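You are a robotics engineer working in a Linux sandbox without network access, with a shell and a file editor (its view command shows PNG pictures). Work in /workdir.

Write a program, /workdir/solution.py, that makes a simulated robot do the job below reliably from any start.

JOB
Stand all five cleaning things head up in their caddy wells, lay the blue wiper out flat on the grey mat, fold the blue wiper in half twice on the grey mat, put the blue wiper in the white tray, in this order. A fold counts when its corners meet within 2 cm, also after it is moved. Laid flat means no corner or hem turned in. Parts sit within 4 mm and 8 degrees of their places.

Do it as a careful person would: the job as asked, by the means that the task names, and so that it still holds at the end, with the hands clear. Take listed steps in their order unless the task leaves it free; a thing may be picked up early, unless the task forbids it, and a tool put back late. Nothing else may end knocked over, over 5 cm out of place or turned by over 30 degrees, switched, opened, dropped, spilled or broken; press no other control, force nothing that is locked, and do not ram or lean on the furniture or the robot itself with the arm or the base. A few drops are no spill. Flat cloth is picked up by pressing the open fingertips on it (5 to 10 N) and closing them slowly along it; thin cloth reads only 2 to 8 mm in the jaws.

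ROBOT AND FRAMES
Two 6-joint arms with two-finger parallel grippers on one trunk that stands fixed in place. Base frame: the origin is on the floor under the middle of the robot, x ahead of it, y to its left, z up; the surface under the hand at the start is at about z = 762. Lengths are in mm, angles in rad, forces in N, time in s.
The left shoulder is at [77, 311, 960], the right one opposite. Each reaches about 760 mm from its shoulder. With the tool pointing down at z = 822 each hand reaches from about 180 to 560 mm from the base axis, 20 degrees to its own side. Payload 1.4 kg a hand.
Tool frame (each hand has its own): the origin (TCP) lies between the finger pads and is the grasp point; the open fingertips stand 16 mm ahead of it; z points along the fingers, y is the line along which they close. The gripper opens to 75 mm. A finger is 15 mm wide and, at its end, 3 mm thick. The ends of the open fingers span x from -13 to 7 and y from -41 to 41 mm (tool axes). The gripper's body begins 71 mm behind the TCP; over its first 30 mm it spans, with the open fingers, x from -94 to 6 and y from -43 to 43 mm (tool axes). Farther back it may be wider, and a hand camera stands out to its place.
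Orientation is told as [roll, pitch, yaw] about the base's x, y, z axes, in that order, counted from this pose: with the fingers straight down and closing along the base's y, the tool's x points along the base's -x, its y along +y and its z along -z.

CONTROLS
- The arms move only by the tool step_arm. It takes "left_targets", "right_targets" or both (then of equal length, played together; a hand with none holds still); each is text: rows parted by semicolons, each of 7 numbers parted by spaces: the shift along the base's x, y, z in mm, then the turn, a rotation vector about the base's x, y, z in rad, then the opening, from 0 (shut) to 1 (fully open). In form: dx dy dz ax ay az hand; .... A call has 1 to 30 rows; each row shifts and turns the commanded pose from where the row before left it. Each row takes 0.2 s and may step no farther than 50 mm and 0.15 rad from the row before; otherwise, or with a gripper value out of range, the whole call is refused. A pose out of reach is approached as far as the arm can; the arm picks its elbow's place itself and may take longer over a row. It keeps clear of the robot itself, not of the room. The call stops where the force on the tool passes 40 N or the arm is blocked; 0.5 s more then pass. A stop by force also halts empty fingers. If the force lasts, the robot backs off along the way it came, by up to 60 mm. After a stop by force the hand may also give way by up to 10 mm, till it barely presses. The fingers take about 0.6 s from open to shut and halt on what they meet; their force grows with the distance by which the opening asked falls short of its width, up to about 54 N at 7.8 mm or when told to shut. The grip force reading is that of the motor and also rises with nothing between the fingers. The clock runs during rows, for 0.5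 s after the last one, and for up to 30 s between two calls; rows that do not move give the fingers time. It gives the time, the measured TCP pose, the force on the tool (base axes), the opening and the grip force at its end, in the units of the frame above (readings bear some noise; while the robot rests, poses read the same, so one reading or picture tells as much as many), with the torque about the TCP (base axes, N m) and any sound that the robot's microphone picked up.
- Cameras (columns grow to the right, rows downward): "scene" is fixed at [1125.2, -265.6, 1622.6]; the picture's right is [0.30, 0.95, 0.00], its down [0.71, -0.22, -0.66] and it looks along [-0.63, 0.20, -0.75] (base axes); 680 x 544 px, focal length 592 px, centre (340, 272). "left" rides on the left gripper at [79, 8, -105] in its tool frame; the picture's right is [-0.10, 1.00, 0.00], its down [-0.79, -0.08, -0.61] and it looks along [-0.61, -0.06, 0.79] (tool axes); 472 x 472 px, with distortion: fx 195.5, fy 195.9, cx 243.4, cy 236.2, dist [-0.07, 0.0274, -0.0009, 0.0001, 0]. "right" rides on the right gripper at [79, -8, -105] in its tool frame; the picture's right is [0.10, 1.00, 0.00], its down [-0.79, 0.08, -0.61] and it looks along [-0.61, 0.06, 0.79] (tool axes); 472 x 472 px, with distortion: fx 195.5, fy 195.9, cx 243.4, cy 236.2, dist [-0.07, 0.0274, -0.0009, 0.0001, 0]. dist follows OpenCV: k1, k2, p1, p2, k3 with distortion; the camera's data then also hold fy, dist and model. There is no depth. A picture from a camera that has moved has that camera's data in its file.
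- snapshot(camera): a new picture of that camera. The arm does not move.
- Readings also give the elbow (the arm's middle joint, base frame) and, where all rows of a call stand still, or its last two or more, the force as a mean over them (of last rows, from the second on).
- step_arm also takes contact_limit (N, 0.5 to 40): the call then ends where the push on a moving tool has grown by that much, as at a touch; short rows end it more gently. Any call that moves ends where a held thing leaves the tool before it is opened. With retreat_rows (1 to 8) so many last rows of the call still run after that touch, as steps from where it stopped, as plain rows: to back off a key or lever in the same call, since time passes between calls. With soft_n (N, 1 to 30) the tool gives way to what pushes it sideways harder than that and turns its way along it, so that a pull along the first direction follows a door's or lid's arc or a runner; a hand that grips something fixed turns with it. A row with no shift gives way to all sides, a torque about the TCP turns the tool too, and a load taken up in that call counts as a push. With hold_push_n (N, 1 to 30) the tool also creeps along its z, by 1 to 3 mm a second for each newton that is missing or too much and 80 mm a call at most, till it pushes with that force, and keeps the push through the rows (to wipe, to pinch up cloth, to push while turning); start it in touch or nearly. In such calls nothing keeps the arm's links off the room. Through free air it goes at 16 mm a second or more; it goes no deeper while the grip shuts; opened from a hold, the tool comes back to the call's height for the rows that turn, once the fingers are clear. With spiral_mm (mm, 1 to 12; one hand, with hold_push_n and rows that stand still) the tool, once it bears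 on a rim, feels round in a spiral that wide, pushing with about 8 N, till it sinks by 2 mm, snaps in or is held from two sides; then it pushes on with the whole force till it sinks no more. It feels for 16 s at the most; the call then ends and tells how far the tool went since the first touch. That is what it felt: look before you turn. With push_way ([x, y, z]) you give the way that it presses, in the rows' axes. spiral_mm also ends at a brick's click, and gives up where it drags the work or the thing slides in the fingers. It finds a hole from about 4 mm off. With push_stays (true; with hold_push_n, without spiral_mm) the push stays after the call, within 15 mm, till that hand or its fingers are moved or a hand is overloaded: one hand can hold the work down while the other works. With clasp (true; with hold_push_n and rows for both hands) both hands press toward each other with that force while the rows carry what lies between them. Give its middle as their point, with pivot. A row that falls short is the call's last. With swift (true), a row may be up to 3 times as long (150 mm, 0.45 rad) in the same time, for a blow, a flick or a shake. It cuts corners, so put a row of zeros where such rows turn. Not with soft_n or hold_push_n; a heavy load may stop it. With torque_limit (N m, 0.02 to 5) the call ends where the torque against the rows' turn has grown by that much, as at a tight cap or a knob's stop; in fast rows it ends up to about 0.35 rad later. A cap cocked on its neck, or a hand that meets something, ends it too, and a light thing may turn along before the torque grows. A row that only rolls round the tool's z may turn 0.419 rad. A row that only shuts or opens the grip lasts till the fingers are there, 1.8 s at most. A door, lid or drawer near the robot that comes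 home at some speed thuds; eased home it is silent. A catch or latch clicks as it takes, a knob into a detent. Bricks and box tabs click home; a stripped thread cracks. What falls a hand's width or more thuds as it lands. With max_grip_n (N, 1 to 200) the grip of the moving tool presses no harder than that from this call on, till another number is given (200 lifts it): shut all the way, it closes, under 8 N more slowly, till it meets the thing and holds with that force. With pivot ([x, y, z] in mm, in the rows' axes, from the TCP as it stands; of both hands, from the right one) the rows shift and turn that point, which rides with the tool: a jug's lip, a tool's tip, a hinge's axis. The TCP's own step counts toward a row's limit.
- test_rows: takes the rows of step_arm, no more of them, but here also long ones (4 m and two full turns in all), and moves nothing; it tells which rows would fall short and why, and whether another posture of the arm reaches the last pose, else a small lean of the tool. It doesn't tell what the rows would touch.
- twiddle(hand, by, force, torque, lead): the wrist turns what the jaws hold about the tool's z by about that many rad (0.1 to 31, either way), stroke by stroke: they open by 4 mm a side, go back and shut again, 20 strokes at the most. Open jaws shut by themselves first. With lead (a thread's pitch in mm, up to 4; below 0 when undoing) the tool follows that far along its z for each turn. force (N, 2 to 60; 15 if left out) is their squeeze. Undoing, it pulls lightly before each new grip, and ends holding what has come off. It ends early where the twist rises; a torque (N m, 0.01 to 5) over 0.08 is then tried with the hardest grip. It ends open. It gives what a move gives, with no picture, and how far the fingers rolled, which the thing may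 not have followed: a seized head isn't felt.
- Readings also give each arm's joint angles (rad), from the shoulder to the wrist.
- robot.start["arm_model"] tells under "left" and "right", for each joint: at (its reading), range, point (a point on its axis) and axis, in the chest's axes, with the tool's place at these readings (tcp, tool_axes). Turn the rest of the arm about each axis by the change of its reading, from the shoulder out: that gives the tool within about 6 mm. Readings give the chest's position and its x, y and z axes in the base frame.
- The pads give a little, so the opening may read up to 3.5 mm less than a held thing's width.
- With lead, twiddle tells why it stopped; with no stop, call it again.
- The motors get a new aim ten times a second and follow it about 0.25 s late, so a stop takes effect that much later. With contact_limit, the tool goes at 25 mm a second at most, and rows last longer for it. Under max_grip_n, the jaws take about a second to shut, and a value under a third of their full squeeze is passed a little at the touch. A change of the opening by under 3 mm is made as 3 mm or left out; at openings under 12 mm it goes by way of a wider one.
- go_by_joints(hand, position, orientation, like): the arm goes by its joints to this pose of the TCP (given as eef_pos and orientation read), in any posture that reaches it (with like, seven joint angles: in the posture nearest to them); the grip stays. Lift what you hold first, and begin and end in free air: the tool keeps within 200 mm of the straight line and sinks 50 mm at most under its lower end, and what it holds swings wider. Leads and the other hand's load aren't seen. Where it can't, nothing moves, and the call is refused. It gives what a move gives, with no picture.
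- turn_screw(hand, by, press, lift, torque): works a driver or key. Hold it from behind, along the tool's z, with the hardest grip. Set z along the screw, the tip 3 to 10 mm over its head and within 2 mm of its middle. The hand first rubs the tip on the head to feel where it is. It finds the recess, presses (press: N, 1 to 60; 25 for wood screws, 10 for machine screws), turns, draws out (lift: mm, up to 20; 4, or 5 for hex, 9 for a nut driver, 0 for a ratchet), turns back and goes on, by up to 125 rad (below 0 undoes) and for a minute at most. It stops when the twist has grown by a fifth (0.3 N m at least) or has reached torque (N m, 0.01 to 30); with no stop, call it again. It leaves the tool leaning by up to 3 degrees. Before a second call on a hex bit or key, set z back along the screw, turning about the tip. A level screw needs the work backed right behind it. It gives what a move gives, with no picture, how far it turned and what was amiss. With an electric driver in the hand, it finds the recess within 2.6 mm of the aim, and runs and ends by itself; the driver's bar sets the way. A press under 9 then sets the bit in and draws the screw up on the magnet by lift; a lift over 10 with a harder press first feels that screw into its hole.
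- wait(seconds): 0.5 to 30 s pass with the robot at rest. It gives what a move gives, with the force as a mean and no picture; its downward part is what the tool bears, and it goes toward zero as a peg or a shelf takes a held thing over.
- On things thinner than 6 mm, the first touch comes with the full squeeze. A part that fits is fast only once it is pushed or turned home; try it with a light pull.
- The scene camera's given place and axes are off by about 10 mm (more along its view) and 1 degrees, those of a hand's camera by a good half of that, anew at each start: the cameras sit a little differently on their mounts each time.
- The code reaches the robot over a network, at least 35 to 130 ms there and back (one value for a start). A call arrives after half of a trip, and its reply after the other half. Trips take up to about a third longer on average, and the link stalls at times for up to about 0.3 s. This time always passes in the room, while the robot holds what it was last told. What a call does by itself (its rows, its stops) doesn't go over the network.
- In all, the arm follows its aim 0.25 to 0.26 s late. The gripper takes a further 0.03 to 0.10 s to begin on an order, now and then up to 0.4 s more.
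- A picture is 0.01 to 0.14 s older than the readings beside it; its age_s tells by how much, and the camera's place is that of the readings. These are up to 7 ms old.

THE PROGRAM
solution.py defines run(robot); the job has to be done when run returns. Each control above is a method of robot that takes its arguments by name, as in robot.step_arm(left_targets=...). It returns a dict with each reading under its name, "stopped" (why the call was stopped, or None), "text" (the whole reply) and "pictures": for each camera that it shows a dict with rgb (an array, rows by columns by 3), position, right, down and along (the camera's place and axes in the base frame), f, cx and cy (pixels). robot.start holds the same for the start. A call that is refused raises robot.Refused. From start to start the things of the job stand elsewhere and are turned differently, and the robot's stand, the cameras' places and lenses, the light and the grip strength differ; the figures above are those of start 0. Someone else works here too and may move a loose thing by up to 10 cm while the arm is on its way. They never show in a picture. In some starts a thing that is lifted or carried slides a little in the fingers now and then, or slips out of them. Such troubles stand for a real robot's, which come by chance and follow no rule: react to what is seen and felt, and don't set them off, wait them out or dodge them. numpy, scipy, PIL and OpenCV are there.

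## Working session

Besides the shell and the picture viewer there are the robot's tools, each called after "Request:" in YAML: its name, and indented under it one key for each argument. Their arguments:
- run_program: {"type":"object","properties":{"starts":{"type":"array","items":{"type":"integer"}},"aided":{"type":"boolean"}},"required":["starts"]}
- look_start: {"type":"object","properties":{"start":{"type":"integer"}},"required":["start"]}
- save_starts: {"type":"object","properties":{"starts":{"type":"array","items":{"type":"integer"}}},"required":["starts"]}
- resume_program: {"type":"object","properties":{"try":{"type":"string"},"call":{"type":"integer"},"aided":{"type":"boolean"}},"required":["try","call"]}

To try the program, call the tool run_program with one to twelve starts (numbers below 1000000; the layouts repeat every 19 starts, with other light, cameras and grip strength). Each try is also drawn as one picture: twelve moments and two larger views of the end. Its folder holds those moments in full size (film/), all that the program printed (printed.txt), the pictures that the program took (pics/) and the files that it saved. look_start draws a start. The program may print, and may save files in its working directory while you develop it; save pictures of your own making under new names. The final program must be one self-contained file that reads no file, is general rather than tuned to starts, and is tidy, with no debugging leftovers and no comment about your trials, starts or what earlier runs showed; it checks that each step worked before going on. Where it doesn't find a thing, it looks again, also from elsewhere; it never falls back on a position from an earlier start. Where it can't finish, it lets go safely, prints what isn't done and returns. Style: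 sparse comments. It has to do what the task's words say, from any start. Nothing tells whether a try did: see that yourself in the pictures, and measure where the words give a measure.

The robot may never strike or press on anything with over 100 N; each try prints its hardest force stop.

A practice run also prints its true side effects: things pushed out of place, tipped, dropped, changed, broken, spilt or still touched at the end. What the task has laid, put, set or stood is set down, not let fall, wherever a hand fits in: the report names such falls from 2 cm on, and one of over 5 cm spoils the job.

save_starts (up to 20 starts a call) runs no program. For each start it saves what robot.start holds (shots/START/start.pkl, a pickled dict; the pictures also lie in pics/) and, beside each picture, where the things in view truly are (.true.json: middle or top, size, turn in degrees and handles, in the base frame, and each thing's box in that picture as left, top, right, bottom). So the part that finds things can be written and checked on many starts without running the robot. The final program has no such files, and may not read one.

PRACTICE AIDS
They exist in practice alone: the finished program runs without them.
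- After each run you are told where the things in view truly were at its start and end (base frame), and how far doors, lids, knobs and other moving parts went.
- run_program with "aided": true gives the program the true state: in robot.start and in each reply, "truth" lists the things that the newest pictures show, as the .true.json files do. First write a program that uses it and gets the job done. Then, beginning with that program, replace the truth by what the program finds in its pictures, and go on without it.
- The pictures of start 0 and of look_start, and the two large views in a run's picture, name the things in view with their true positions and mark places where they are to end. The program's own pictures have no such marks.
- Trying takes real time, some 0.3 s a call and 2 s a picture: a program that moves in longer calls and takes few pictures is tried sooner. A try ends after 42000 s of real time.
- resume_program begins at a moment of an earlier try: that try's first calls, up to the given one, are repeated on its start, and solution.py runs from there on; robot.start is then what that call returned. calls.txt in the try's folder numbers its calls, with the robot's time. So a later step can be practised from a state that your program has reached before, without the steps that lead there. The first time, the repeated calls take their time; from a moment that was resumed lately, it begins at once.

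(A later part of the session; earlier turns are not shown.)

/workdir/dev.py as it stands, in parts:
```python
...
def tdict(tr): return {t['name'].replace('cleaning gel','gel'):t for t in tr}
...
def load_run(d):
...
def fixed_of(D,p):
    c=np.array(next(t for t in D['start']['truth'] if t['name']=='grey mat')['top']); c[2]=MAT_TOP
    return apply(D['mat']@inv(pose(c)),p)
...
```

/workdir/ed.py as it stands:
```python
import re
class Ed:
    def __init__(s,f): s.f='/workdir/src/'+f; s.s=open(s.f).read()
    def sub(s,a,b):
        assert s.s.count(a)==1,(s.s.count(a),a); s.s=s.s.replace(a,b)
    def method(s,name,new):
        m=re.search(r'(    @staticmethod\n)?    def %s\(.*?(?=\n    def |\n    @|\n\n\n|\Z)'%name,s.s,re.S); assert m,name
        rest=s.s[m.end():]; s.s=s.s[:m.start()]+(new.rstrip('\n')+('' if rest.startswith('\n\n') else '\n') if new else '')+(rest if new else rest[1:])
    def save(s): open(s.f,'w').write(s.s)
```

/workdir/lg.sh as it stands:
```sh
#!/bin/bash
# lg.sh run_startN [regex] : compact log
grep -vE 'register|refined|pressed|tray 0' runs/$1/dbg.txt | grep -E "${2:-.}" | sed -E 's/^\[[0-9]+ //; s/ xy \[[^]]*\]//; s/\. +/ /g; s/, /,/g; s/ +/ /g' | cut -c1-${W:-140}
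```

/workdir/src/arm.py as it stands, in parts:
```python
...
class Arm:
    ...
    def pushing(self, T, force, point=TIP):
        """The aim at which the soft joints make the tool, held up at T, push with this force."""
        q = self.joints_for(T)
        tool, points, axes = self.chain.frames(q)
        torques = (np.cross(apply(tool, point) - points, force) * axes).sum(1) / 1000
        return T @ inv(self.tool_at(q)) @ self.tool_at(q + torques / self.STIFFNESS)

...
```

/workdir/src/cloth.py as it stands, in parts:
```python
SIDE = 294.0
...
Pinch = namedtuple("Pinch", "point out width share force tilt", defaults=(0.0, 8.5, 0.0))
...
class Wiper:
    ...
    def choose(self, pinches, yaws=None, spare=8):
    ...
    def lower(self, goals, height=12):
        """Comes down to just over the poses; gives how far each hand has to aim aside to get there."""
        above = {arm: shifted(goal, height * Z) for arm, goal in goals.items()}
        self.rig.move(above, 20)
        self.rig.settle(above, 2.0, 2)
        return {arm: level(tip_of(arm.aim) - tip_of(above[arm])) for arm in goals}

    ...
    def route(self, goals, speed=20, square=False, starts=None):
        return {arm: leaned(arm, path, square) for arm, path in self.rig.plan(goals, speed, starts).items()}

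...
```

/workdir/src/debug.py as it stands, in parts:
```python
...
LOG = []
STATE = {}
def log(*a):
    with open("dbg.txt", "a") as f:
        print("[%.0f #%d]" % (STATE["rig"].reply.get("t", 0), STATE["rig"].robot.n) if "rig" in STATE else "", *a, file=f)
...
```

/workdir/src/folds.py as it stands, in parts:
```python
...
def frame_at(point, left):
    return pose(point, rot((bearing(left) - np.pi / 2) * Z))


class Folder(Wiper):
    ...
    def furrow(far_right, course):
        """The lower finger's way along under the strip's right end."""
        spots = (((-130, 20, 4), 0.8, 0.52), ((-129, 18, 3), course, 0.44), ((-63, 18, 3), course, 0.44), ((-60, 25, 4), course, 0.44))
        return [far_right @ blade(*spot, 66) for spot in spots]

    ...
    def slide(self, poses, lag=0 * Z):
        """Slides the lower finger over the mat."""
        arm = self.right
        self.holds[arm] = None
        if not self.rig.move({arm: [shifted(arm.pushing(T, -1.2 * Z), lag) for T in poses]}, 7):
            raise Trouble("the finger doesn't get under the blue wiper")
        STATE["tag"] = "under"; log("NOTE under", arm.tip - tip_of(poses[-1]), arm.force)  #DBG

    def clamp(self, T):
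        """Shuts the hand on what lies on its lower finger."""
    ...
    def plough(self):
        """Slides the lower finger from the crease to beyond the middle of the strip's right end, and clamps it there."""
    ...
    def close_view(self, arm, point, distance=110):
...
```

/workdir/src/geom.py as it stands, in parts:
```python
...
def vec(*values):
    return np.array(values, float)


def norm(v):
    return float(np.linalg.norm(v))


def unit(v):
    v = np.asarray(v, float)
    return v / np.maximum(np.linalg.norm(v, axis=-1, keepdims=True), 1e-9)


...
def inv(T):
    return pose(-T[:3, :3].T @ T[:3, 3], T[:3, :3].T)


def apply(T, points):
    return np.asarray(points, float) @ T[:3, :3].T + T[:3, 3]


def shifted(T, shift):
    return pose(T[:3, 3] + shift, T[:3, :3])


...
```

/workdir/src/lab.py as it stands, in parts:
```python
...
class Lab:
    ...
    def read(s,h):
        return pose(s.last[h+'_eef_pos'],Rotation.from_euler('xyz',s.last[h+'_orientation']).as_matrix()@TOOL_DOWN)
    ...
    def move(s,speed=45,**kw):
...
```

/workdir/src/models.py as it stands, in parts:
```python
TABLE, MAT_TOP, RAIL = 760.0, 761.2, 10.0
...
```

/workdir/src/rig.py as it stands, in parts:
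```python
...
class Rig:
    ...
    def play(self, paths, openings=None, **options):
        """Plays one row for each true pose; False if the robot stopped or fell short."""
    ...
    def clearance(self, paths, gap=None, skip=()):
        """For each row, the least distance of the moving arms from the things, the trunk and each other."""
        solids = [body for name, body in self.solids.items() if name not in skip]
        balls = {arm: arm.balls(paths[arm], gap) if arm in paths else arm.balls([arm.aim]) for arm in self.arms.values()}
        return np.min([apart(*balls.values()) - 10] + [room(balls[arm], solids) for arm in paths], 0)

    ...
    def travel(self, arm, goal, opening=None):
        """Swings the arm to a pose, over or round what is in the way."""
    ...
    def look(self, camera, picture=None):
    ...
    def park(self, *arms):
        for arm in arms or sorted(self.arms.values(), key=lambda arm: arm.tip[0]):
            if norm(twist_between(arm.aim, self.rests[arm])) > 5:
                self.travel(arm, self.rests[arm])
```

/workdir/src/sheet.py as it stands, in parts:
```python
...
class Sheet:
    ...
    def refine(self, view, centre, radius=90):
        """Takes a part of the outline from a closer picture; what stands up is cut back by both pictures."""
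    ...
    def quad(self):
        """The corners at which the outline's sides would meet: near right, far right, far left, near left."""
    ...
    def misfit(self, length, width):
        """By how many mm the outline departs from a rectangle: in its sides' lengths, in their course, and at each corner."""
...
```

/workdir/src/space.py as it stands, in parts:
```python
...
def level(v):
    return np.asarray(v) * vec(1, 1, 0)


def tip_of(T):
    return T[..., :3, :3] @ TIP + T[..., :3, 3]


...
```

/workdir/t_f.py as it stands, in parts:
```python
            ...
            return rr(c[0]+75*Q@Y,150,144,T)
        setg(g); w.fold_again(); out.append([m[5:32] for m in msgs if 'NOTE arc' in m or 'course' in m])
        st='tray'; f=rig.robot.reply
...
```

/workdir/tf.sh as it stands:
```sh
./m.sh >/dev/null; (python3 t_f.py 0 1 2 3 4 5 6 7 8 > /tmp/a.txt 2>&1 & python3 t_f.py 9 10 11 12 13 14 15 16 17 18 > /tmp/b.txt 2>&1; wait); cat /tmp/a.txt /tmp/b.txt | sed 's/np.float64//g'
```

```bash
cd /workdir && cat cv.py | head -40; W=420 python3 cv.py 4 400 119_84:610-631
```

```text
# cv.py ncols size run_start:lo-hi[/tag,tag] ... : upright crops of hand views / scene crops round the cloth, with true corners
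exec(open('dev.py').read())
nc,S=int(sys.argv[1]),int(sys.argv[2]); ims=[]
for a in sys.argv[3:]:
    a,_,tags=a.partition('/'); r,rg=a.split(':'); r=r.replace('_','_start'); D=load_run('runs/'+r)
    rgs=[list(map(int,x.split('-'))) for x in rg.split(',')]
    for e in D['log']:
        if not any(x[0]<=e['n']<=x[-1] for x in rgs) or tags and e['tag'] not in tags.split(','): continue
        v=view_of(e); t=tdict(e['truth'] or []).get('blue wiper'); im=np.clip(v.raw*v.image.mean((0,1))/v.raw.mean((0,1))*1.15,0,255).astype(np.uint8)
        c=fixed_of(D,np.array(t['own_corners'])) if t else np.zeros((0,3)); px=v.project(c)
        if e['cam']=='scene':
            m=ndimage.label(v.map('wiper')>.6)[0]; m=m==1+np.bincount(m.ravel())[1:].argmax(); ys,xs=np.nonzero(m)
            h=max(np.ptp(xs),np.ptp(ys))//2+14; o=vec((xs.min()+xs.max())//2-h,(ys.min()+ys.max())//2-h); w=2*h
        else:
            w=int(os.environ.get('W',260)); o=vec(243-w//2,215-w*.6)
        s=S/w; A=np.array([[s,0,-o[0]*s],[0,s,-o[1]*s]])
        if e['cam']!='scene': A=np.array([[-1,0,S],[0,-1,S]])@np.r_[A,[[0,0,1]]]
        im=cv2.warpAffine(im,A,(S,S),flags=cv2.INTER_CUBIC)
        for k,p in enumerate(px): dots(im,A@np.r_[p,1],[(255,0,0),(0,255,0),(255,255,0),(255,0,255)][k],r=2)
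        text(im,f"{r[9:]} #{e['n']} {e['tag']}"); ims.append(im)
save('a',grid(ims,nc))
```

View /workdir/v/a.png

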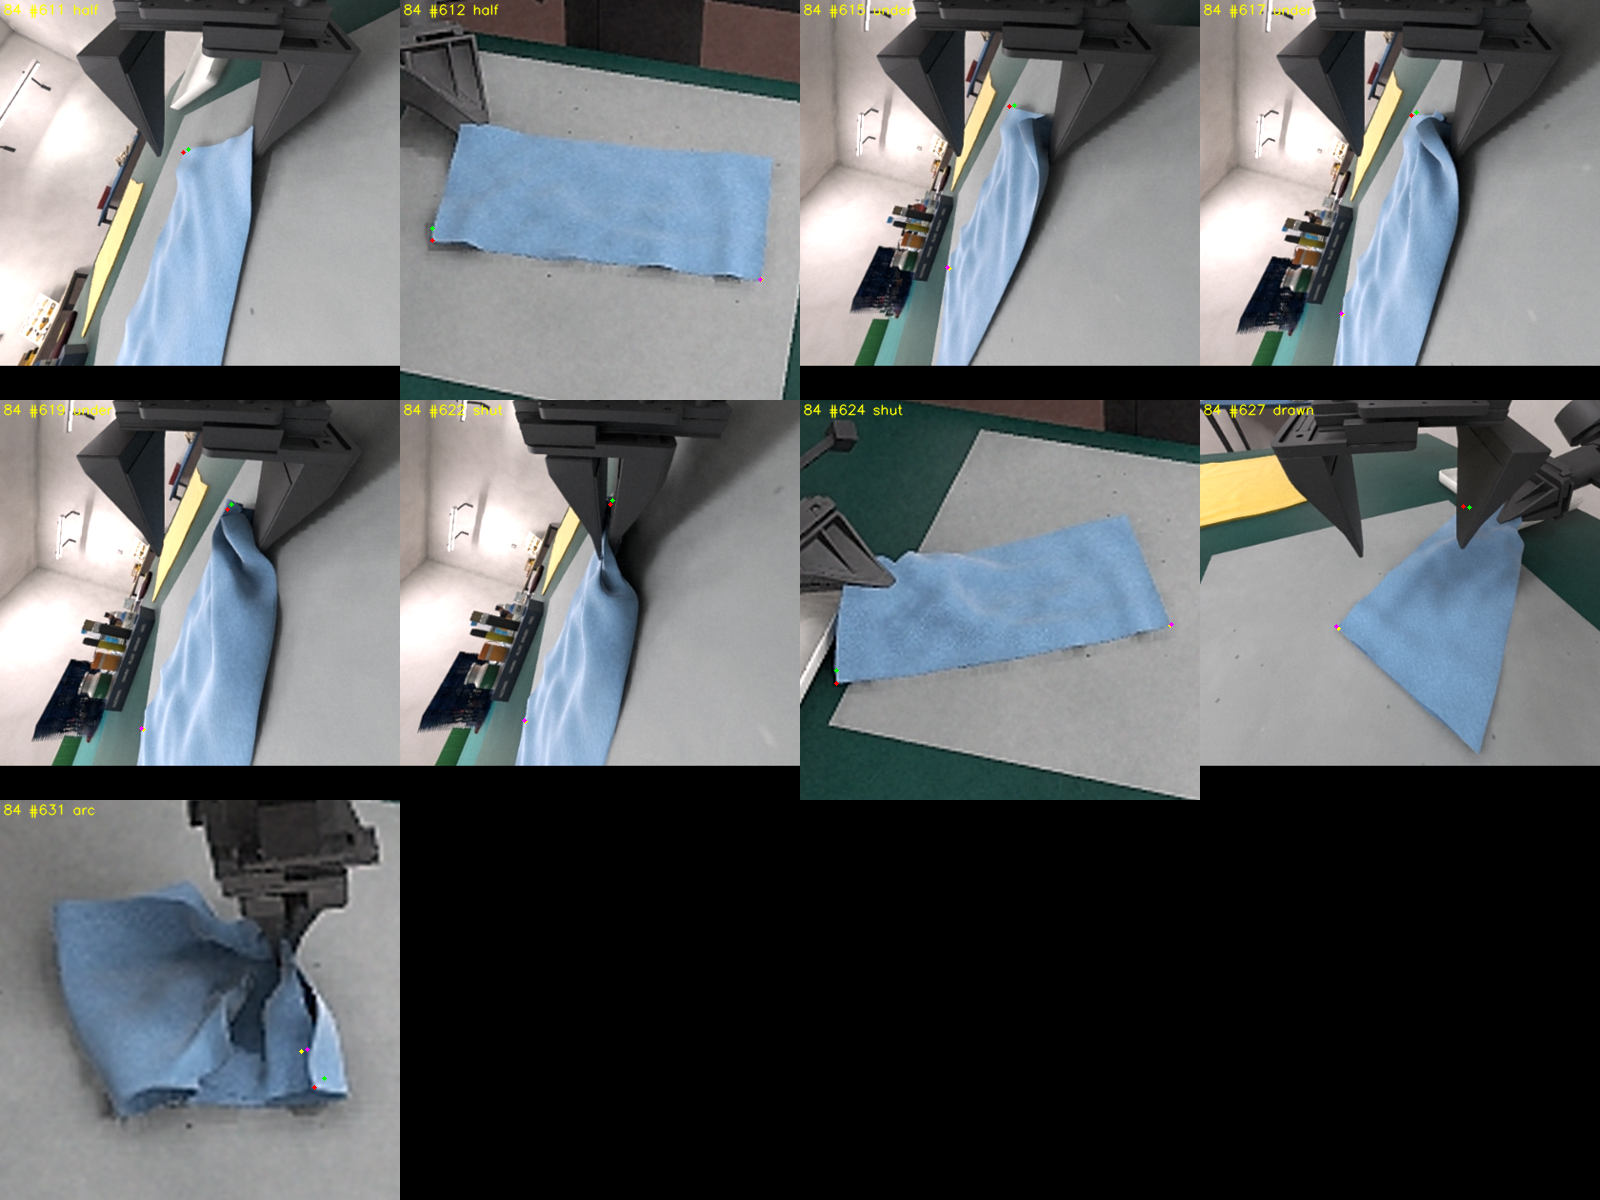

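```bash
cd /workdir && W=300 python3 cv.py 4 400 118_84:419-500/half,plough,under,shut; ./lg.sh 118_start84 'NOTE|PAIRS' | grep -v peer | head -24; cat t_k.py; cat dev.py | head -40
```

```text
#449] PAIRS 1 [2 3.] rel [[0,0,2],[-28,293,2],[-26,291,2],[1,2,3]]
#449] NOTE misfit 4 22 [19 4 2 5.] True [ 403 -105 794.] 0.07
#472] NOTE [-5.1 0.7 -1.1] [-0.7 -1.2 2.5]
#474] NOTE [-4.9 1.7 0.2] [-1.5 -1.2 2.6]
#476] NOTE [-11.7 2.1 0.3] [-2 -0.8 3.4]
#478] NOTE [-9.2 3.5 0.2] [-2.6 -2.9 4.9]
#480] NOTE [-14.2 2 0.3] [-3.3 -2.3 3.2]
#482] NOTE under [-8.2 -1.1 -0.6] [-1.6 -2.6 2.9]
#485] NOTE clamp 2.1
#485] NOTE course 1.15 back 40 x -71 29
#487] PAIRS drawn [2 2.] rel [[0,0,16],[-18,297,2],[-16,296,2],[0,2,17]]
#491] NOTE z axis [ 4.3 0.7 -9 ] [-68 -37 22.5]
#498] PAIRS 2 [13 15 2 2 15 17.] rel [[0,0,2],[2,-13,2],[4,-14,2],[-1,2,2]]
#498] NOTE misfit 6 5 [0 1 6 4.] True
# clamp measurement from the right camera vs truth
exec(open('dev.py').read())
for d in sorted(sum([glob.glob('runs/%s_*'%r) for r in sys.argv[1:]],[])):
    D=load_run(d); L=D['log']; own=lambda e:(lambda t: t and fixed_of(D,np.array(t['own_corners'])))(tdict(e['truth'] or []).get('blue wiper'))
    for i,e in enumerate(L):
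        if e['cam']=='right' and e['tag'] in('plough','under','shut'):
            c=own(e); o=np.argsort(c[:,1]); T,B=o[:2],o[2:]
            if norm(c[B].mean(0)-c[T].mean(0))<200: continue
            F=frame_at(c[T].mean(0),c[B].mean(0)-c[T].mean(0)); v=covered_view(D,e); P=e['tools']['right']; tip=apply(inv(F),tip_of(P))
            G=np.stack(np.meshgrid(np.arange(-190,-60.),np.arange(-25,130.),[MAT_TOP+3-F[2,3]]),-1)[:,:,0]; m=v.evidence(apply(F,G),'wiper')[0]>.5
            cr=[(y,G[0,m[y+25].argmax(),0]) for y in (20,40,60,90,120)]; x0=m[65].argmax(); en=[G[m[:,min(x0+k,129)].argmax(),0,1] for k in (8,16,30,45)]; tip=apply(inv(F),tip_of(P)-e['gaps']['right']/2*P[:3,1])
            zs=np.arange(16,-40,-0.5); pts=np.array([[(8,y,z) for y in np.arange(-3,8)] for z in zs]); b=v.sample(v.project(apply(P,pts)),v.map('wiper')).max(1)
            print(d[14:],e['n'],e['tag'],'tip',tip.round(),'crease',np.array(cr)[:,1],'end',np.array(en),'apex',zs[(b>.5).sum()-1])
import pickle,sys,glob,os,json
for f in open('/workdir/parts.txt').read().split(): exec(open(f'/workdir/src/{f}.py').read())
np.set_printoptions(precision=2,suppress=True,linewidth=170)
def save(name,im): cv2.imwrite('/workdir/v/'+name+'.png',np.ascontiguousarray(im[...,::-1]) if im.ndim==3 else im)
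def grid(ims,nc):
    H=max(i.shape[0] for i in ims);W=max(i.shape[1] for i in ims); nr=(len(ims)+nc-1)//nc
    M=np.zeros((nr*H,nc*W,3),np.uint8)
    for k,im in enumerate(ims):
        if im.ndim==2: im=np.dstack([im]*3)
        M[k//nc*H:k//nc*H+im.shape[0],k%nc*W:k%nc*W+im.shape[1]]=im
    return M
def dots(im,px,col,s=1,r=1):
    for p in np.asarray(px).reshape(-1,2):
        if np.abs(p).max()<5000: cv2.circle(im,(int(round((p[0]+.5)*s-.5)),int(round((p[1]+.5)*s-.5))),r,col,-1)
def up(im,s): return cv2.resize(im,None,fx=s,fy=s,interpolation=cv2.INTER_CUBIC)
def truth_pose(t):
    n=t['name']; c=np.array(t['centre']); L=t['size'][2]; yaw=np.radians(t['yaw'])
    R=rot(yaw*Z)
    if t['tilt']>45: R=R@rot(np.pi/2*X)
    return pose(c-R[:,2]*L/2,R)
def tdict(tr): return {t['name'].replace('cleaning gel','gel'):t for t in tr}
def outline_im(v,bodies,s=3,reach=2,box=None,others=()):
    im=up(np.clip(v.image,0,255).astype(np.uint8),s); allp=[]
    for b in bodies:
        p=b.shape.outline(apply(inv(b.pose),v.eye))[0]; w=apply(b.pose,p); w=w[~hidden(w,v.eye,[x for x in (*bodies,*others) if x.shape.length>3])]
        px=v.project(w); px=px[v.shows(px)]; allp.append(px); dots(im,px,(255,0,0),s)
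        m=match_outline(v,b,reach,[x for x in (*bodies,*others) if x.shape.length>3])
        if m is not None: dots(im,m[1],(0,255,0),s)
    if box=='auto':
        a=np.concatenate(allp)
        if len(a): lo=np.maximum(a.min(0)-12,0).astype(int); hi=(a.max(0)+12).astype(int); im=im[lo[1]*s:hi[1]*s,lo[0]*s:hi[0]*s]
    return im
def load_run(d):
    D=pickle.load(open(d+'/log.pkl','rb'))
    files={}
    for f in sorted(glob.glob(d+'/pics/*.png'),key=lambda f:int(os.path.basename(f).split('_')[0])):
        b=os.path.basename(f)
        if not b.startswith('000'): files.setdefault(b.split('_')[1][:-4],[]).append(f)
    cnt={}
    for e in D['log']:
```

View /workdir/v/a.png

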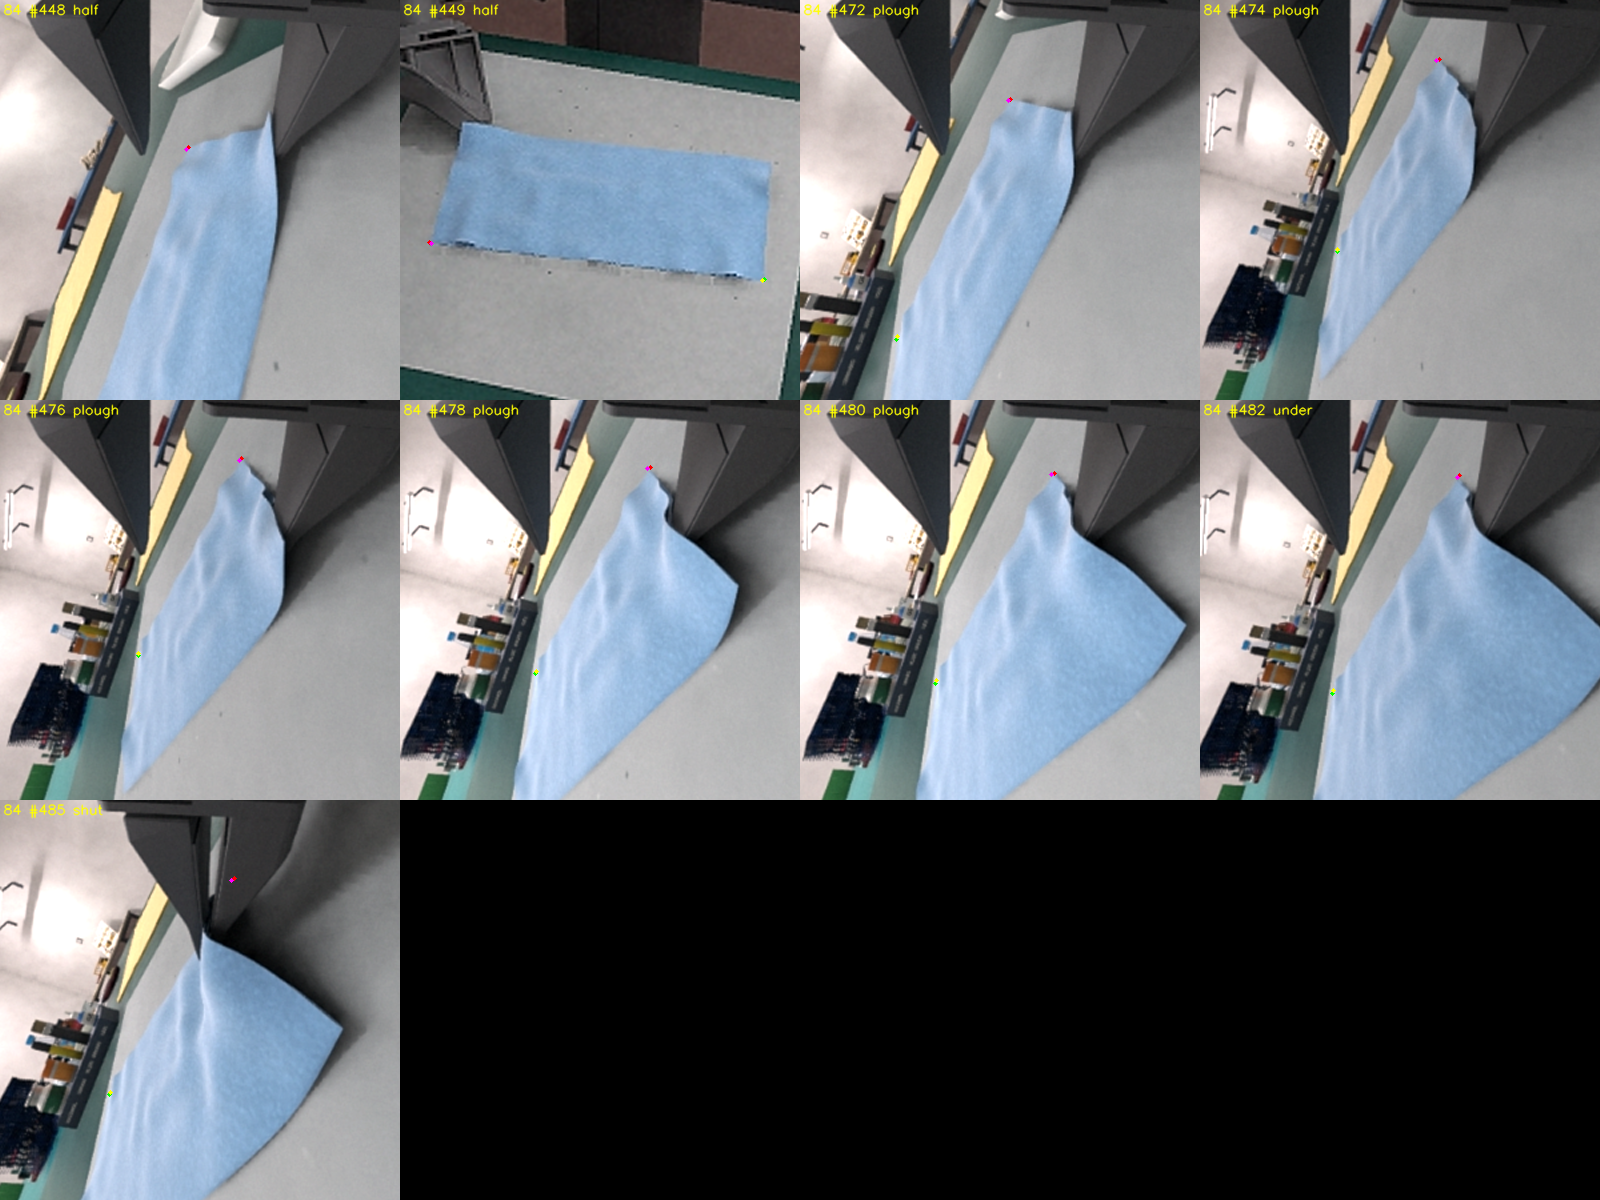

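```bash
cd /workdir && sed -i "s/in('plough','under','shut')/in('half','plough','under','shut')/" t_k.py && python3 t_k.py 118 119 | sed -E 's/\. +/ /g; s/ +/ /g'; cat > t_5.py <<'EOF'
# plough: fingertip in true strip frame (before), and true displacement of right corners
exec(open('dev.py').read())
for d in sorted(sum([glob.glob('runs/%s_*'%r) for r in sys.argv[1:]],[])):
    if not os.path.exists(d+'/log.pkl'): continue
    D=load_run(d); L=D['log']; own=lambda e:(lambda t: t and fixed_of(D,np.array(t['own_corners'])))(tdict(e['truth'] or []).get('blue wiper'))
    F=None
    for i,e in enumerate(L):
        if e['cam']=='right' and e['tag'] in('half','plough','under'):
            c=own(e)
            if c is None: continue
            P=e['tools']['right']; low=tip_of(P)-e['gaps']['right']/2*P[:3,1]
            if e['tag']=='half':
                o=np.argsort(c[:,1]); T,B=o[:2],o[2:]; F=frame_at(vec(*c[T].mean(0)[:2],MAT_TOP),c[B].mean(0)-c[T].mean(0)); c0=c
                print('\n',d[5:8],d[14:],e['n'],'half',apply(inv(F),low).round().astype(int),end=' ')
            elif F is not None and norm(c[B].mean(0)-c[T].mean(0))>200:
                print('| tip',apply(inv(F),low).round().astype(int),'moved',((c-c0)[T].mean(0)@F[:3,:3])[:2].round().astype(int),end=' ')
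EOF
python3 t_5.py 107 117 118 119 | sed -E 's/ +/ /g'
```

```text
84 448 half tip [-131 19 3.] crease [-124 -143 -147 -147 -147.] end [27 24 -2 -4.] apex -6.5
84 472 plough tip [-134 22 1.] crease [-126 -148 -148 -148 -148.] end [29 27 9 -2.] apex -30.5
84 474 plough tip [-133 21 1.] crease [-108 -148 -148 -148 -147.] end [26 27 26 8.] apex -26.5
84 476 plough tip [-119 22 1.] crease [-140 -147 -147 -147 -147.] end [20 23 28 20.] apex -24.0
84 478 plough tip [-95 23 1.] crease [-146 -147 -147 -147 -147.] end [ 4 1 3 27.] apex -6.5
84 480 plough tip [-79 22 1.] crease [-145 -146 -146 -146 -146.] end [-4 -4 -2 1.] apex 1.0
84 482 under tip [-70 25 1.] crease [-145 -146 -146 -147 -147.] end [-3 -3 -1 2.] apex 9.0
84 485 shut tip [-61 28 11.] crease [-137 -140 -141 -142 -143.] end [ 3 -4 0 6.] apex -18.0
84 611 half tip [-126 13 -7.] crease [-123 -138 -142 -144 -145.] end [ 21 17 -9 -10.] apex -6.0
84 615 under tip [-120 24 -7.] crease [-107 -128 -134 -142 -146.] end [31 25 9 -4.] apex -37.0
84 617 under tip [-101 34 -7.] crease [ -77 -115 -131 -138 -143.] end [41 39 24 2.] apex -24.5
84 619 under tip [-80 46 0.] crease [-190 -67 -119 -130 -139.] end [29 29 29 29.] apex -39.5
84 622 shut tip [-76 53 10.] crease [-190 -190 -80 -126 -136.] end [-25 -25 -25 -25.] apex -24.0

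 107 57 414 half [-129 16 4] | tip [-67 23 1] moved [-1 0] 
 107 63 787 half [-127 21 4] | tip [-68 20 4] moved [3 2] 
 107 64 290 half [-132 21 5] | tip [-68 22 4] moved [3 1] 
 107 69 363 half [-130 17 4] | tip [-63 21 1] moved [2 1] 
 107 71 293 half [-130 16 5] | tip [-68 20 5] moved [-1 0] 
 107 73 335 half [-130 20 5] | tip [-65 15 5] moved [0 0] 
 107 74 293 half [-126 18 5] | tip [-61 21 4] moved [2 1] 
 107 74 539 half [-122 14 5] | tip [-71 20 4] moved [0 0] 
 117 78 625 half [-123 20 4] | tip [-69 16 4] moved [2 1] 
 117 79 381 half [-131 19 5] | tip [-66 22 1] moved [2 1] 
 117 79 565 half [-129 21 4] | tip [-61 25 1] moved [16 9] 
 117 79 832 half [-130 17 3] | tip [-64 21 0] moved [2 2] 
 117 80 356 half [-129 17 7] | tip [-66 25 6] moved [1 2] 
 117 81 364 half [-131 18 4] | tip [-65 20 3] moved [ 0 -1] 
 117 82 417 half [-126 16 5] | tip [-64 19 4] moved [3 3] 
 117 82 581 half [-128 22 4] | tip [-66 19 3] moved [0 0] 
 117 84 444 half [-132 19 5] | tip [-70 27 4] moved [38 18] 
 117 84 571 half [-129 26 4] | tip [-65 24 3] moved [20 8] 
 117 84 746 half [-129 22 4] | tip [-66 24 4] moved [16 5] 
 117 86 296 half [-130 22 4] | tip [-66 24 3] moved [-1 0] 
 117 86 446 half [-128 20 3] | tip [-66 26 3] moved [0 1] 
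 117 86 600 half [-131 22 2] | tip [-68 17 3] moved [0 0] 
 117 88 711 half [-128 20 3] | tip [-66 22 1] moved [2 1] 
 117 89 657 half [-130 10 2] | tip [-65 15 2] moved [2 1] 
 117 91 292 half [-130 20 2] | tip [-67 19 2] moved [0 0] 
 118 84 448 half [-131 19 5] | tip [-134 22 3] moved [0 0] | tip [-133 21 3] moved [0 0] | tip [-119 22 3] moved [0 0] | tip [-95 23 3] moved [0 0] | tip [-79 22 3] moved [0 0] | tip [-70 25 4] moved [0 0] 
 119 84 611 half [-126 13 4] | tip [-64 22 4] moved [58 30] | tip [-17 42 3] moved [89 53] | tip [-1 62 3] moved [90 53] 
```

```bash
cd /workdir; cat t_3.py; python3 t_3.py 117 | sed -E 's/ +/ /g' | cut -c1-260; cat src/sheet.py
```

```text
# transfer budget: top-bottom offset (packet frame) before scoop, after clamp, at gate, down, end
exec(open('dev.py').read())
import re
for d in sorted(sum([glob.glob('runs/%s_*'%r) for r in sys.argv[1:]],[])):
    if not os.path.exists(d+'/log.pkl'): continue
    D=load_run(d); L=D['log']; own=lambda e:(lambda t: t and fixed_of(D,np.array(t['own_corners'])))(tdict(e['truth'] or []).get('blue wiper'))
    rims={int(m[1]):m[2] for l in open(d+'/dbg.txt') if (m:=re.match(r'\[\d+ #(\d+)\] NOTE over rim.*\] (.*)',l))}
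    for i,e in enumerate(L):
        if e['tag']=='gate' and L[i-1]['tag']!='gate':
            try:
                h=next(x for x in L[i::-1] if x['tag']=='half' and x['cam']=='scene'); c0=own(h); o=np.argsort(c0[:,1]); T,B=o[:2],o[2:]
                seq=[next(x for x in L[i::-1] if x['tag']==t) for t in ('packet','under','shut')]+[e]+[next(x for x in L[i:] if x['tag']==t) for t in ('down','packet')]
                print(d[14:],e['n'],*['(%3.0f,%3.0f)%3.0f'%(*(c[T].mean(0)-c[B].mean(0))[:2],np.linalg.norm(c[:,None]-c,axis=2).max()) for c in map(own,seq)],'B moved %.0f'%(own(seq[1])-own(seq[0]))[B].mean(0)[1],'gap %.1f'%seq[2]['gaps']['right'],next(v for k,v in rims.items() if k>e['n']))
            except Exception as x: print(d,e['n'],'?',x)
78 659 ( -5,-12) 37 ( -3,-10) 35 ( -3,-11) 34 ( -2,-19) 36 ( -2,-23) 41 ( -2,-23) 40 B moved 47 gap 2.9 -10 -43 1.0 1.1
79 417 ( -4, 8) 12 ( -4, 9) 13 ( -3, 8) 12 ( -4, 8) 11 ( -3, 5) 8 ( -3, 4) 8 B moved 61 gap 2.6 -24 -62 1.0 1.1
79 599 ( 15, -3) 18 ( 16, -2) 19 ( 15, -3) 17 ( 16, -5) 19 ( 16, -5) 18 ( 15, -5) 18 B moved 18 gap 2.6 15 -34 1.0 1.1
79 866 ( -4, 5) 13 ( -5, 5) 13 ( -3, 6) 12 ( -3, 6) 11 ( -4, 7) 12 ( -4, 6) 12 B moved 18 gap 2.6 13 -14 1.0 1.1
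80 392 ( -3, 15) 17 ( -5, 15) 18 ( -3, 16) 18 ( -4, 15) 16 ( -1, 11) 12 ( -1, 10) 11 B moved 29 gap 4.0 -11 -61 0.85 0.9
81 397 ( 1, 3) 17 ( 1, 3) 17 ( 0, 5) 17 ( 1, 5) 15 ( -3, 8) 18 ( -3, 5) 15 B moved 19 gap 2.7 8 -26 0.85 0.95
82 449 ( -6, -4) 12 ( -5, -5) 12 ( -4, -5) 12 ( -5, -8) 14 ( -2,-13) 18 ( -1,-13) 19 B moved 34 gap 3.5 -13 -33 1.0 1.05
82 615 ( -5, -3) 16 ( -4, -4) 15 ( -2, -8) 19 ( -1,-12) 21 ( -0,-15) 23 ( -0,-15) 24 B moved 31 gap 3.8 -12 -29 1.0 1.05
84 607 (-26,-34) 80 (-27,-33) 79 (-29,-32) 80 (-18,-31) 79 (-20,-33) 83 (-20,-33) 83 B moved 61 gap 2.9 -25 -62 1.0 1.05
86 328 ( 5, 0) 11 ( 5, 1) 11 ( 5, 1) 11 ( 5, -0) 10 ( 4, -0) 9 ( 4, -0) 10 B moved 17 gap 2.3 3 -22 1.0 1.0
86 481 ( -8, 7) 14 ( -8, 7) 14 ( -7, 8) 15 ( -6, 8) 14 ( -7, 6) 10 ( -7, 5) 11 B moved 17 gap 2.6 2 -20 1.0 1.0
86 635 ( -8, 1) 11 ( -8, -0) 10 ( -7, -1) 11 ( -6, -3) 12 ( -6, -4) 11 ( -6, -4) 12 B moved 30 gap 3.6 -20 -31 1.0 1.0
88 745 ( -1, 9) 14 ( -2, 9) 14 ( -2, 9) 14 ( -3, 9) 15 ( -3, 7) 14 ( -2, 6) 13 B moved 46 gap 3.5 -20 -62 1.0 1.1
89 691 (-16, 9) 20 (-16, 9) 21 (-16, 11) 22 (-13, 16) 23 (-15, 14) 22 (-15, 13) 21 B moved 22 gap 2.7 -3 -3 0.85 0.95
91 327 ( -4, 4) 9 ( -4, 4) 9 ( -4, 5) 9 ( -4, 4) 8 ( -4, 4) 8 ( -5, 3) 9 B moved 19 gap 2.8 -5 -12 0.85 0.95
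def crossing(first, second):
    """Where two level lines, each a point and a direction, meet."""
    (p, u), (q, v) = first, second
    sine = np.cross(u, v)[2]
    return p + u * np.cross(q - p, v)[2] / (sine if abs(sine) > 1e-3 else 1e-3)


def line_through(points):
    ux, uy, x, y = cv2.fitLine(np.float32(points[:, :2]), cv2.DIST_HUBER, 2.0, 0.01, 0.01).ravel()
    return vec(x, y, MAT_TOP), vec(ux, uy, 0)


Corner = namedtuple("Corner", "index point inward angle")


class Sheet:
    """The wiper's outline as seen from above, pieced together from pictures."""

    CELL = 2.0
    GRID = np.stack(np.meshgrid(np.arange(140, 900, CELL), np.arange(-720, 520, CELL), [MAT_TOP], indexing="ij"), -1)[:, :, 0]

    def __init__(self, view, solids=(), z=MAT_TOP):
        self.z = z
        self.blue = view.evidence(self.GRID + (z + 1.5 - MAT_TOP) * Z, "wiper")[0]
        for solid in solids:
            self.blue[solid.gap(self.GRID + 5 * Z) < 5] = 0
        self.trace()

    def refine(self, view, centre, radius=90):
        """Takes a part of the outline from a closer picture; what stands up is cut back by both pictures."""
        near = np.linalg.norm((self.GRID - centre)[..., :2], axis=-1) < radius
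        blue, shown = view.evidence(self.GRID[near] + (self.z + 1.5 - MAT_TOP) * Z, "wiper")
        if shown[self.blue[near] > 0.5].any() and blue[shown & (self.blue[near] > 0.5)].mean() < 0.4:
            raise Trouble("the blue wiper isn't where it was seen")
        self.blue[near] = np.where(shown, np.minimum(blue, ndimage.maximum_filter(self.blue, 9)[near]), self.blue[near])
        self.trace()

    def trace(self):
        mask = cv2.morphologyEx(np.uint8(self.blue > 0.55), cv2.MORPH_OPEN, np.ones((2, 2), np.uint8), anchor=(0, 0))
        mask = np.roll(mask, (1, 1), (0, 1))
        contour = max(cv2.findContours(mask, cv2.RETR_EXTERNAL, cv2.CHAIN_APPROX_NONE)[0], key=cv2.contourArea, default=None)
        if contour is None or cv2.contourArea(contour) * self.CELL ** 2 < 4000:
            raise Trouble("the blue wiper isn't in sight")
        ring = ndimage.gaussian_filter1d(self.GRID[contour[:, 0, 1], contour[:, 0, 0]], 1.0, axis=0, mode="wrap")
        twice = np.cross(ring, np.roll(ring, -1, 0))[:, 2].sum()
        ring = np.concatenate([ring, ring[:1]])[::1 if twice > 0 else -1]
        run = np.r_[0, np.cumsum(np.linalg.norm(np.diff(ring, axis=0), axis=1))]
        self.ring = np.stack([np.interp(np.arange(0, run[-1], self.CELL), run, ring[:, k]) for k in range(3)], 1)
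        self.area = abs(twice) / 2 + run[-1] * self.CELL / 2
        self.box = np.c_[cv2.boxPoints(cv2.minAreaRect(np.float32(self.ring[:, :2]))), np.full(4, MAT_TOP)]
        self.middle = self.box.mean(0)
        self.corners = self.find_corners()

    def stretch(self, first, last):
        return self.ring[np.arange(first, first + (last - first) % len(self.ring) + 1) % len(self.ring)]

    def find_corners(self):
        before, after = (unit(np.roll(self.ring, k, 0) - self.ring) for k in (12, -12))
        angles = np.arctan2(np.cross(after, before)[:, 2], (after * before).sum(1)) % (2 * np.pi)
        corners = []
        for k in np.flatnonzero((angles == ndimage.minimum_filter1d(angles, 21, mode="wrap")) & (angles < 2.5)):
            point = crossing(line_through(self.stretch(k - 14, k - 3)), line_through(self.stretch(k + 3, k + 14)))
            corners.append(Corner(k, point if norm(point - self.ring[k]) < 7 else self.ring[k], unit(before[k] + after[k]), angles[k]))
        return corners

    def corner_near(self, point):
        return min(self.corners, key=lambda corner: norm(corner.point - point) + 15 * corner.angle)

    def edge_point(self, point, out):
        """The outermost place of the outline on a line through the point."""
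        aside = np.abs(np.cross(self.ring - point, out)[:, 2])
        reach = ((self.ring - point) @ out)[aside < max(6, aside.min() + 1)]
        return point + out * np.median(reach[reach > reach.max() - 8])

    def quad(self):
        """The corners at which the outline's sides would meet: near right, far right, far left, near left."""
        corners = self.box[np.argsort([bearing(corner - self.middle) for corner in self.box])]
        for reach in (40, 20):
            lines = []
            for a, b in zip(corners, np.roll(corners, -1, 0)):
                along, across = (self.ring - a) @ (b - a) / norm(b - a) ** 2, np.cross(self.ring - a, unit(b - a))[:, 2]
                side = self.ring[(np.abs(along - 0.5) < 0.42) & (np.abs(across) < reach)]
                lines.append(line_through(side) if len(side) > 20 else (a, unit(b - a)))
            corners = np.array([crossing(lines[k - 1], lines[k]) for k in range(4)])
        return corners

    def misfit(self, length, width):
        """By how many mm the outline departs from a rectangle: in its sides' lengths, in their course, and at each corner."""
        corners = self.quad()
        ends = np.roll(corners, -1, 0)
        sides = np.linalg.norm(ends - corners, axis=1)
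        size = min(np.abs(sides - np.tile(pair, 2)).max() for pair in ((length, width), (width, length)))
        gaps = np.linalg.norm(self.ring[:, None] - corners, axis=2)
        strays = np.abs([np.cross(self.ring - a, unit(b - a))[:, 2] for a, b in zip(corners, ends)]).min(0)
        return float(size), float(strays[gaps.min(1) > 30].max()), gaps.min(0)
```

```bash
cd /workdir && cat t_2.py; python3 t_2.py 117 118 | sed -E 's/ +/ /g' | cut -c1-260
```

```text
# fold-2 budget: clamp depth, release place, result (strip frame, truth)
exec(open('dev.py').read())
for d in sorted(sum([glob.glob('runs/%s_*'%r) for r in sys.argv[1:]],[])):
    if not os.path.exists(d+'/log.pkl'): continue
    D=load_run(d); L=D['log']; own=lambda e:(lambda t: t and fixed_of(D,np.array(t['own_corners'])))(tdict(e['truth'] or []).get('blue wiper'))
    for i,e in enumerate(L):
        if e['tag']=='arc' and e['cam']=='scene':
            try:
                h=next(x for x in L[i::-1] if x['tag']=='half' and x['cam']=='scene'); s=next(x for x in L[i::-1] if x['tag']=='shut'); c0,c1,c2,c3=own(h),own(s),own(e),own(L[i+1])
                o=np.argsort(c0[:,1]); T,B=o[:2],o[2:]; T=T[np.argsort(c0[T,2])]; B=B[np.argsort(c0[B,2])]; R=frame_at(Z,c0[B].mean(0)-c0[T].mean(0))[:3,:3]; f=lambda v:'(%3.0f,%3.0f)'%tuple((v@R)[:2])
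                print(d[14:],e['n'],'f1',f(c0[T[1]]-c0[T[0]]),f(c0[B[1]]-c0[B[0]]),'len %.0f'%norm(c0[B].mean(0)-c0[T].mean(0)),'moved',f((c1-c0)[T].mean(0)),'clamp',f(tip_of(s['tools']['right'])-c1[T].mean(0)),'tip',f(tip_of(e['tools']['right'])-c2[B].mean(0)),'z%.0f'%(tip_of(e['tools']['right'])[2]-MAT_TOP),
                  'held',f(c2[T].mean(0)-c2[B].mean(0)),'z%.0f'%(c2[T,2].mean()-MAT_TOP),'end',f(c3[T].mean(0)-c3[B].mean(0)),f(c3[T[1]]-c3[T[0]]),'max %.0f'%np.linalg.norm(c3[:,None]-c3,axis=2).max())
            except Exception as x: print(d,e['n'],'?')
78 637 f1 ( -3, 6) ( 5, -5) len 288 moved ( -2, 2) clamp (-57, 19) tip (-66,-30) z21 held (-18,-52) z37 end ( -6,-12) (-11,-25) max 37
79 394 f1 ( 2, 3) ( 2, -1) len 288 moved ( -6, -0) clamp (-58, 29) tip (-73,-18) z28 held ( -8,-24) z51 end ( -3, 9) ( 0, 0) max 12
79 577 f1 ( 5, 3) ( 2, -3) len 290 moved ( 16, 8) clamp (-74, 21) tip (-66,-32) z21 held ( 12,-23) z36 end ( 14, -5) ( -3, 2) max 18
79 844 f1 ( 3, -5) ( -4, -7) len 289 moved ( -3, 1) clamp (-56, 25) tip (-65,-24) z19 held ( -5,-36) z34 end ( -3, 6) ( 4, 6) max 13
80 370 f1 ( 6, 5) ( -0, -1) len 288 moved ( -2, 2) clamp (-57, 27) tip (-67,-25) z18 held (-31,-46) z41 end ( -1, 15) ( 1, 3) max 17
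81 374 f1 ( 6, 9) ( 3, 41) len 269 moved ( -4, 0) clamp (-56, 24) tip (-64,-23) z17 held ( -4,-33) z36 end ( 1, 2) ( 2, -2) max 17
82 427 f1 ( 8, -0) ( 2, -3) len 288 moved ( -1, 4) clamp (-57, 21) tip (-65,-34) z23 held ( -9,-38) z40 end ( -7, -4) ( 7, 4) max 12
82 592 f1 ( 5, -2) ( 4, 1) len 286 moved ( -6, -0) clamp (-52, 24) tip (-63,-30) z18 held ( -6,-41) z40 end ( -5, -3) ( 2, 9) max 16
84 457 f1 ( 1, 2) ( 1, -2) len 292 moved ( 36, 17) clamp (-99, 13) tip (-54,-45) z23 held ( 2,-30) z2 end ( 11,-30) (-61,-53) max 81
84 583 f1 ( 1, 6) ( 18, 4) len 293 moved ( 16, 8) clamp (-75, 21) tip (-65,-31) z20 held (-36,-33) z4 end (-31,-30) (-36,-54) max 80
84 760 f1 ( 2, 7) ( 2, 7) len 293 moved ( 14, 5) clamp (-72, 23) tip (-59,-39) z24 held ( 12,-20) z41 end ( 11, 10) ( -2, 0) max 19
86 306 f1 ( 5, -6) ( -9, 5) len 291 moved ( -4, 1) clamp (-56, 27) tip (-59,-37) z22 held ( 1,-50) z42 end ( 5, -1) ( 3, 9) max 11
86 457 f1 ( -7, -0) ( 0, 4) len 291 moved ( -3, 0) clamp (-58, 30) tip (-69,-32) z16 held ( -9,-46) z41 end ( -7, 8) ( -1, -5) max 14
86 612 f1 ( 5, -2) ( 3, 1) len 290 moved ( -4, 1) clamp (-58, 22) tip (-71,-30) z16 held ( -7,-36) z31 end ( -8, 2) ( 3, 6) max 11
88 723 f1 ( 9, -2) ( 3, -3) len 290 moved ( 0, 1) clamp (-60, 26) tip (-67,-30) z22 held ( -3,-34) z46 end ( -1, 9) ( 10, 7) max 14
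89 668 f1 (-13, -9) ( 2, -8) len 278 moved ( 0, 1) clamp (-64, 17) tip (-71,-36) z19 held (-12,-35) z33 end (-15, 11) ( -2, -5) max 20
91 305 f1 ( 9, 2) ( 2, -1) len 290 moved ( -4, 0) clamp (-55, 23) tip (-66,-25) z21 held ( -7,-30) z42 end ( -4, 4) ( 6, 0) max 9
84 491 f1 ( 1, 2) ( 2, -2) len 292 moved ( -4, -1) clamp (-60, 29) tip (-68,-29) z23 held ( -6,-28) z50 end ( -2, 15) ( -1, 2) max 17
```

```bash
cd /workdir && PYTHONPATH=. python3 - <<'EOF'
from ed import Ed
e=Ed('folds.py')
e.method('pushed_along','''    def pin(self, point):
        """Holds the wiper down with the left hand's shut fingers."""
        rig, arm = self.rig, self.left
        poses = self.choose({arm: Pinch(point, np.cross(Z, unit(level(point - arm.chain.base))), 0, 0.0, 3)})
        if poses:
            above, down, _ = poses[arm]
            rig.travel(arm, above, 0.0)
            lag = self.lower({arm: down})[arm]
            rig.move({arm: [shifted(down, lag), shifted(arm.pushing(down, -2 * Z), lag)]}, 8)
        log("NOTE pin", bool(poses), arm.tip - point, arm.force)  #DBG
''')
e.method('plough','''    def plough(self):
        """Slides the lower finger from the crease to beyond the middle of the strip's right end, and clamps it there."""
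        rig, arm = self.rig, self.right
        end = self.sheet.quad()[1] + vec(-50, 70, 0)
        STATE["tag"] = "end"  #DBG
        self.sheet.refine(self.close_view(self.left, end), end, 110)
        _, far_right, far_left, _ = self.sheet.quad()
        frame = frame_at(far_right, far_left - far_right)
        LOG[-1]["quad"] = self.sheet.quad(); LOG[-1]["rough"] = end; log("NOTE end", np.hstack(self.sheet.misfit(SIDE, SIDE / 2)).round())  #DBG
        course = max(self.COURSES, key=lambda course: min(5, rig.clearance({arm: self.furrow(frame, course)}, 66).min()))
        poses = self.furrow(frame, course)
        try:
            self.pin(apply(frame, vec(-70, 150, 3)))
            self.slide(poses)
            rig.look("right"); rig.look("scene")  #DBG
        finally:
            rig.play(self.route({self.left: shifted(self.left.aim, 50 * Z)}, 12))
        rig.park(self.left)
        self.clamp(poses[-1])
        return frame, course
''')
e.save()
EOF
sed -i '/Folder.pushed_along/d' t_f.py; sed -i "s/if 'NOTE arc' in m or 'course' in m/if 'NOTE pin' in m or 'course' in m/" t_f.py; ./tf.sh | cut -c1-230
```

```text
0 ok [455. -50.] [(0.2, (364.0), (27.0)), ['pin True [-2.27  2.3  -6.53', 'course 1.15 back 0 x -62 25']] ['.] 1 -38 0.85 0.95'] [2, 'two'] 3
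1 ok [ 455. -100.] [(0.1, (350.0), (21.0)), ['pin True [-3.25  3.49 -7.73', 'course 1.15 back 0 x -62 25']] ['] -3 -46 0.85 0.65'] [9, 'tray'] 3
2 ok [405. -50.] [(0.1, (350.0), (31.0)), ['pin True [-2.16  2.34 -6.47', 'course 1.15 back 0 x -62 25']] ['.78] 4 -45 1.0 1.1'] [0, 'two'] 3
3 ok [405.  50.] [(0.1, (348.0), (21.0)), ['pin True [-0.86  0.64 -5.27', 'course 1.15 back 40 x -62 2']] ['38] 0 -40 1.0 1.05'] [10, 'tray'] 3
4 ok [505.  50.] [(0.1, (374.0), (21.0)), ['pin True [-1.25  0.75 -5.79', 'course 1.15 back 60 x -62 2']] ['8] -2 -44 0.85 0.9'] [8, 'tray'] 3
5 ok [505.   0.] [(0.1, (374.0), (21.0)), ['pin True [-1.16  0.84 -6.49', 'course 1.15 back 0 x -62 25']] ['.] 1 -38 0.85 0.95'] [8, 'tray'] 3
6 ok [405.   0.] [(0.1, (374.0), (31.0)), ['pin True [-1.12  1.11 -6.33', 'course 1.15 back 10 x -62 2']] ['7] -2 -44 1.0 1.05'] [3, 'two'] 3
7 ok [405. 100.] [(0.2, (390.0), (27.0)), ['pin True [-1.06  0.57 -5.13', 'course 1.15 back 110 x -62 ']] ['18] -8 -52 1.0 1.0'] [2, 'two'] 3
8 ok [455.  50.] [(0.1, (374.0), (21.0)), ['pin True [-1.22  0.73 -5.79', 'course 1.15 back 60 x -62 2']] ['19] 1 -40 1.0 1.05'] [4, 'two'] 3
9 ok [455. 100.] [(0.1, (374.0), (21.0)), ['pin True [-1.26  0.56 -5.23', 'course 1.15 back 110 x -62 ']] ['19] 1 -40 1.15 1.2'] [1, 'two'] 3
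10 ok [455.   0.] [(0.1, (374.0), (31.0)), ['pin True [-1.17  1.21 -6.33', 'course 1.15 back 10 x -62 2']] ['] -1 -43 0.85 0.95'] [4, 'two'] 3
11 ok [405.   0.] [(0.1, (374.0), (21.0)), ['pin True [-1.    0.92 -6.48', 'course 1.15 back 0 x -62 25']] ['6] -2 -44 0.85 0.9'] [2, 'two'] 3
12 ok [405.  50.] [(0.1, (350.0), (31.0)), ['pin True [-1.    0.92 -5.15', 'course 1.15 back 50 x -62 2']] ['14] -5 -47 1.0 1.1'] [2, 'two'] 3
13 ok [505.   0.] [(0.1, (374.0), (21.0)), ['pin True [-1.16  0.78 -6.49', 'course 1.15 back 0 x -62 25']] ['91] 6 -47 0.85 0.9'] [8, 'tray'] 3
14 ok [405.  50.] [(0.1, (350.0), (31.0)), ['pin True [-1.22  0.8  -5.15', 'course 1.15 back 50 x -62 2']] ['19] 0 -40 1.15 1.2'] [3, 'two'] 3
15 ok [455.  50.] [(0.1, (374.0), (21.0)), ['pin True [-1.21  0.77 -5.79', 'course 1.15 back 50 x -62 2']] ['1] 0 -42 0.85 0.95'] [8, 'tray'] 3
16 ok [ 505. -100.] [(0.1, (374.0), (21.0)), ['pin True [-4.54  4.81 -8.67', 'course 1.15 back 0 x -62 25']] ['.] 1 -38 0.85 0.75'] [7, 'tray'] 3
17 ok [405. -50.] [(0.1, (350.0), (31.0)), ['pin True [-2.34  2.11 -6.47', 'course 1.15 back 0 x -62 25']] ['] -5 -48 0.85 0.85'] [2, 'two'] 3
18 ok [ 455. -100.] [(0.1, (350.0), (21.0)), ['pin True [-3.27  3.5  -7.74', 'course 1.15 back 0 x -62 25']] ['.7] 4 -44 0.85 0.9'] [8, 'tray'] 3
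```

```bash
cd /workdir && sed -i 's/arm.pushing(down, -2 \* Z), lag/arm.pushing(down, -3 * Z), lag/' src/folds.py && W=470 python3 cv.py 6 300 119_84:650-717/air,hang
```

```text
(no output)
```

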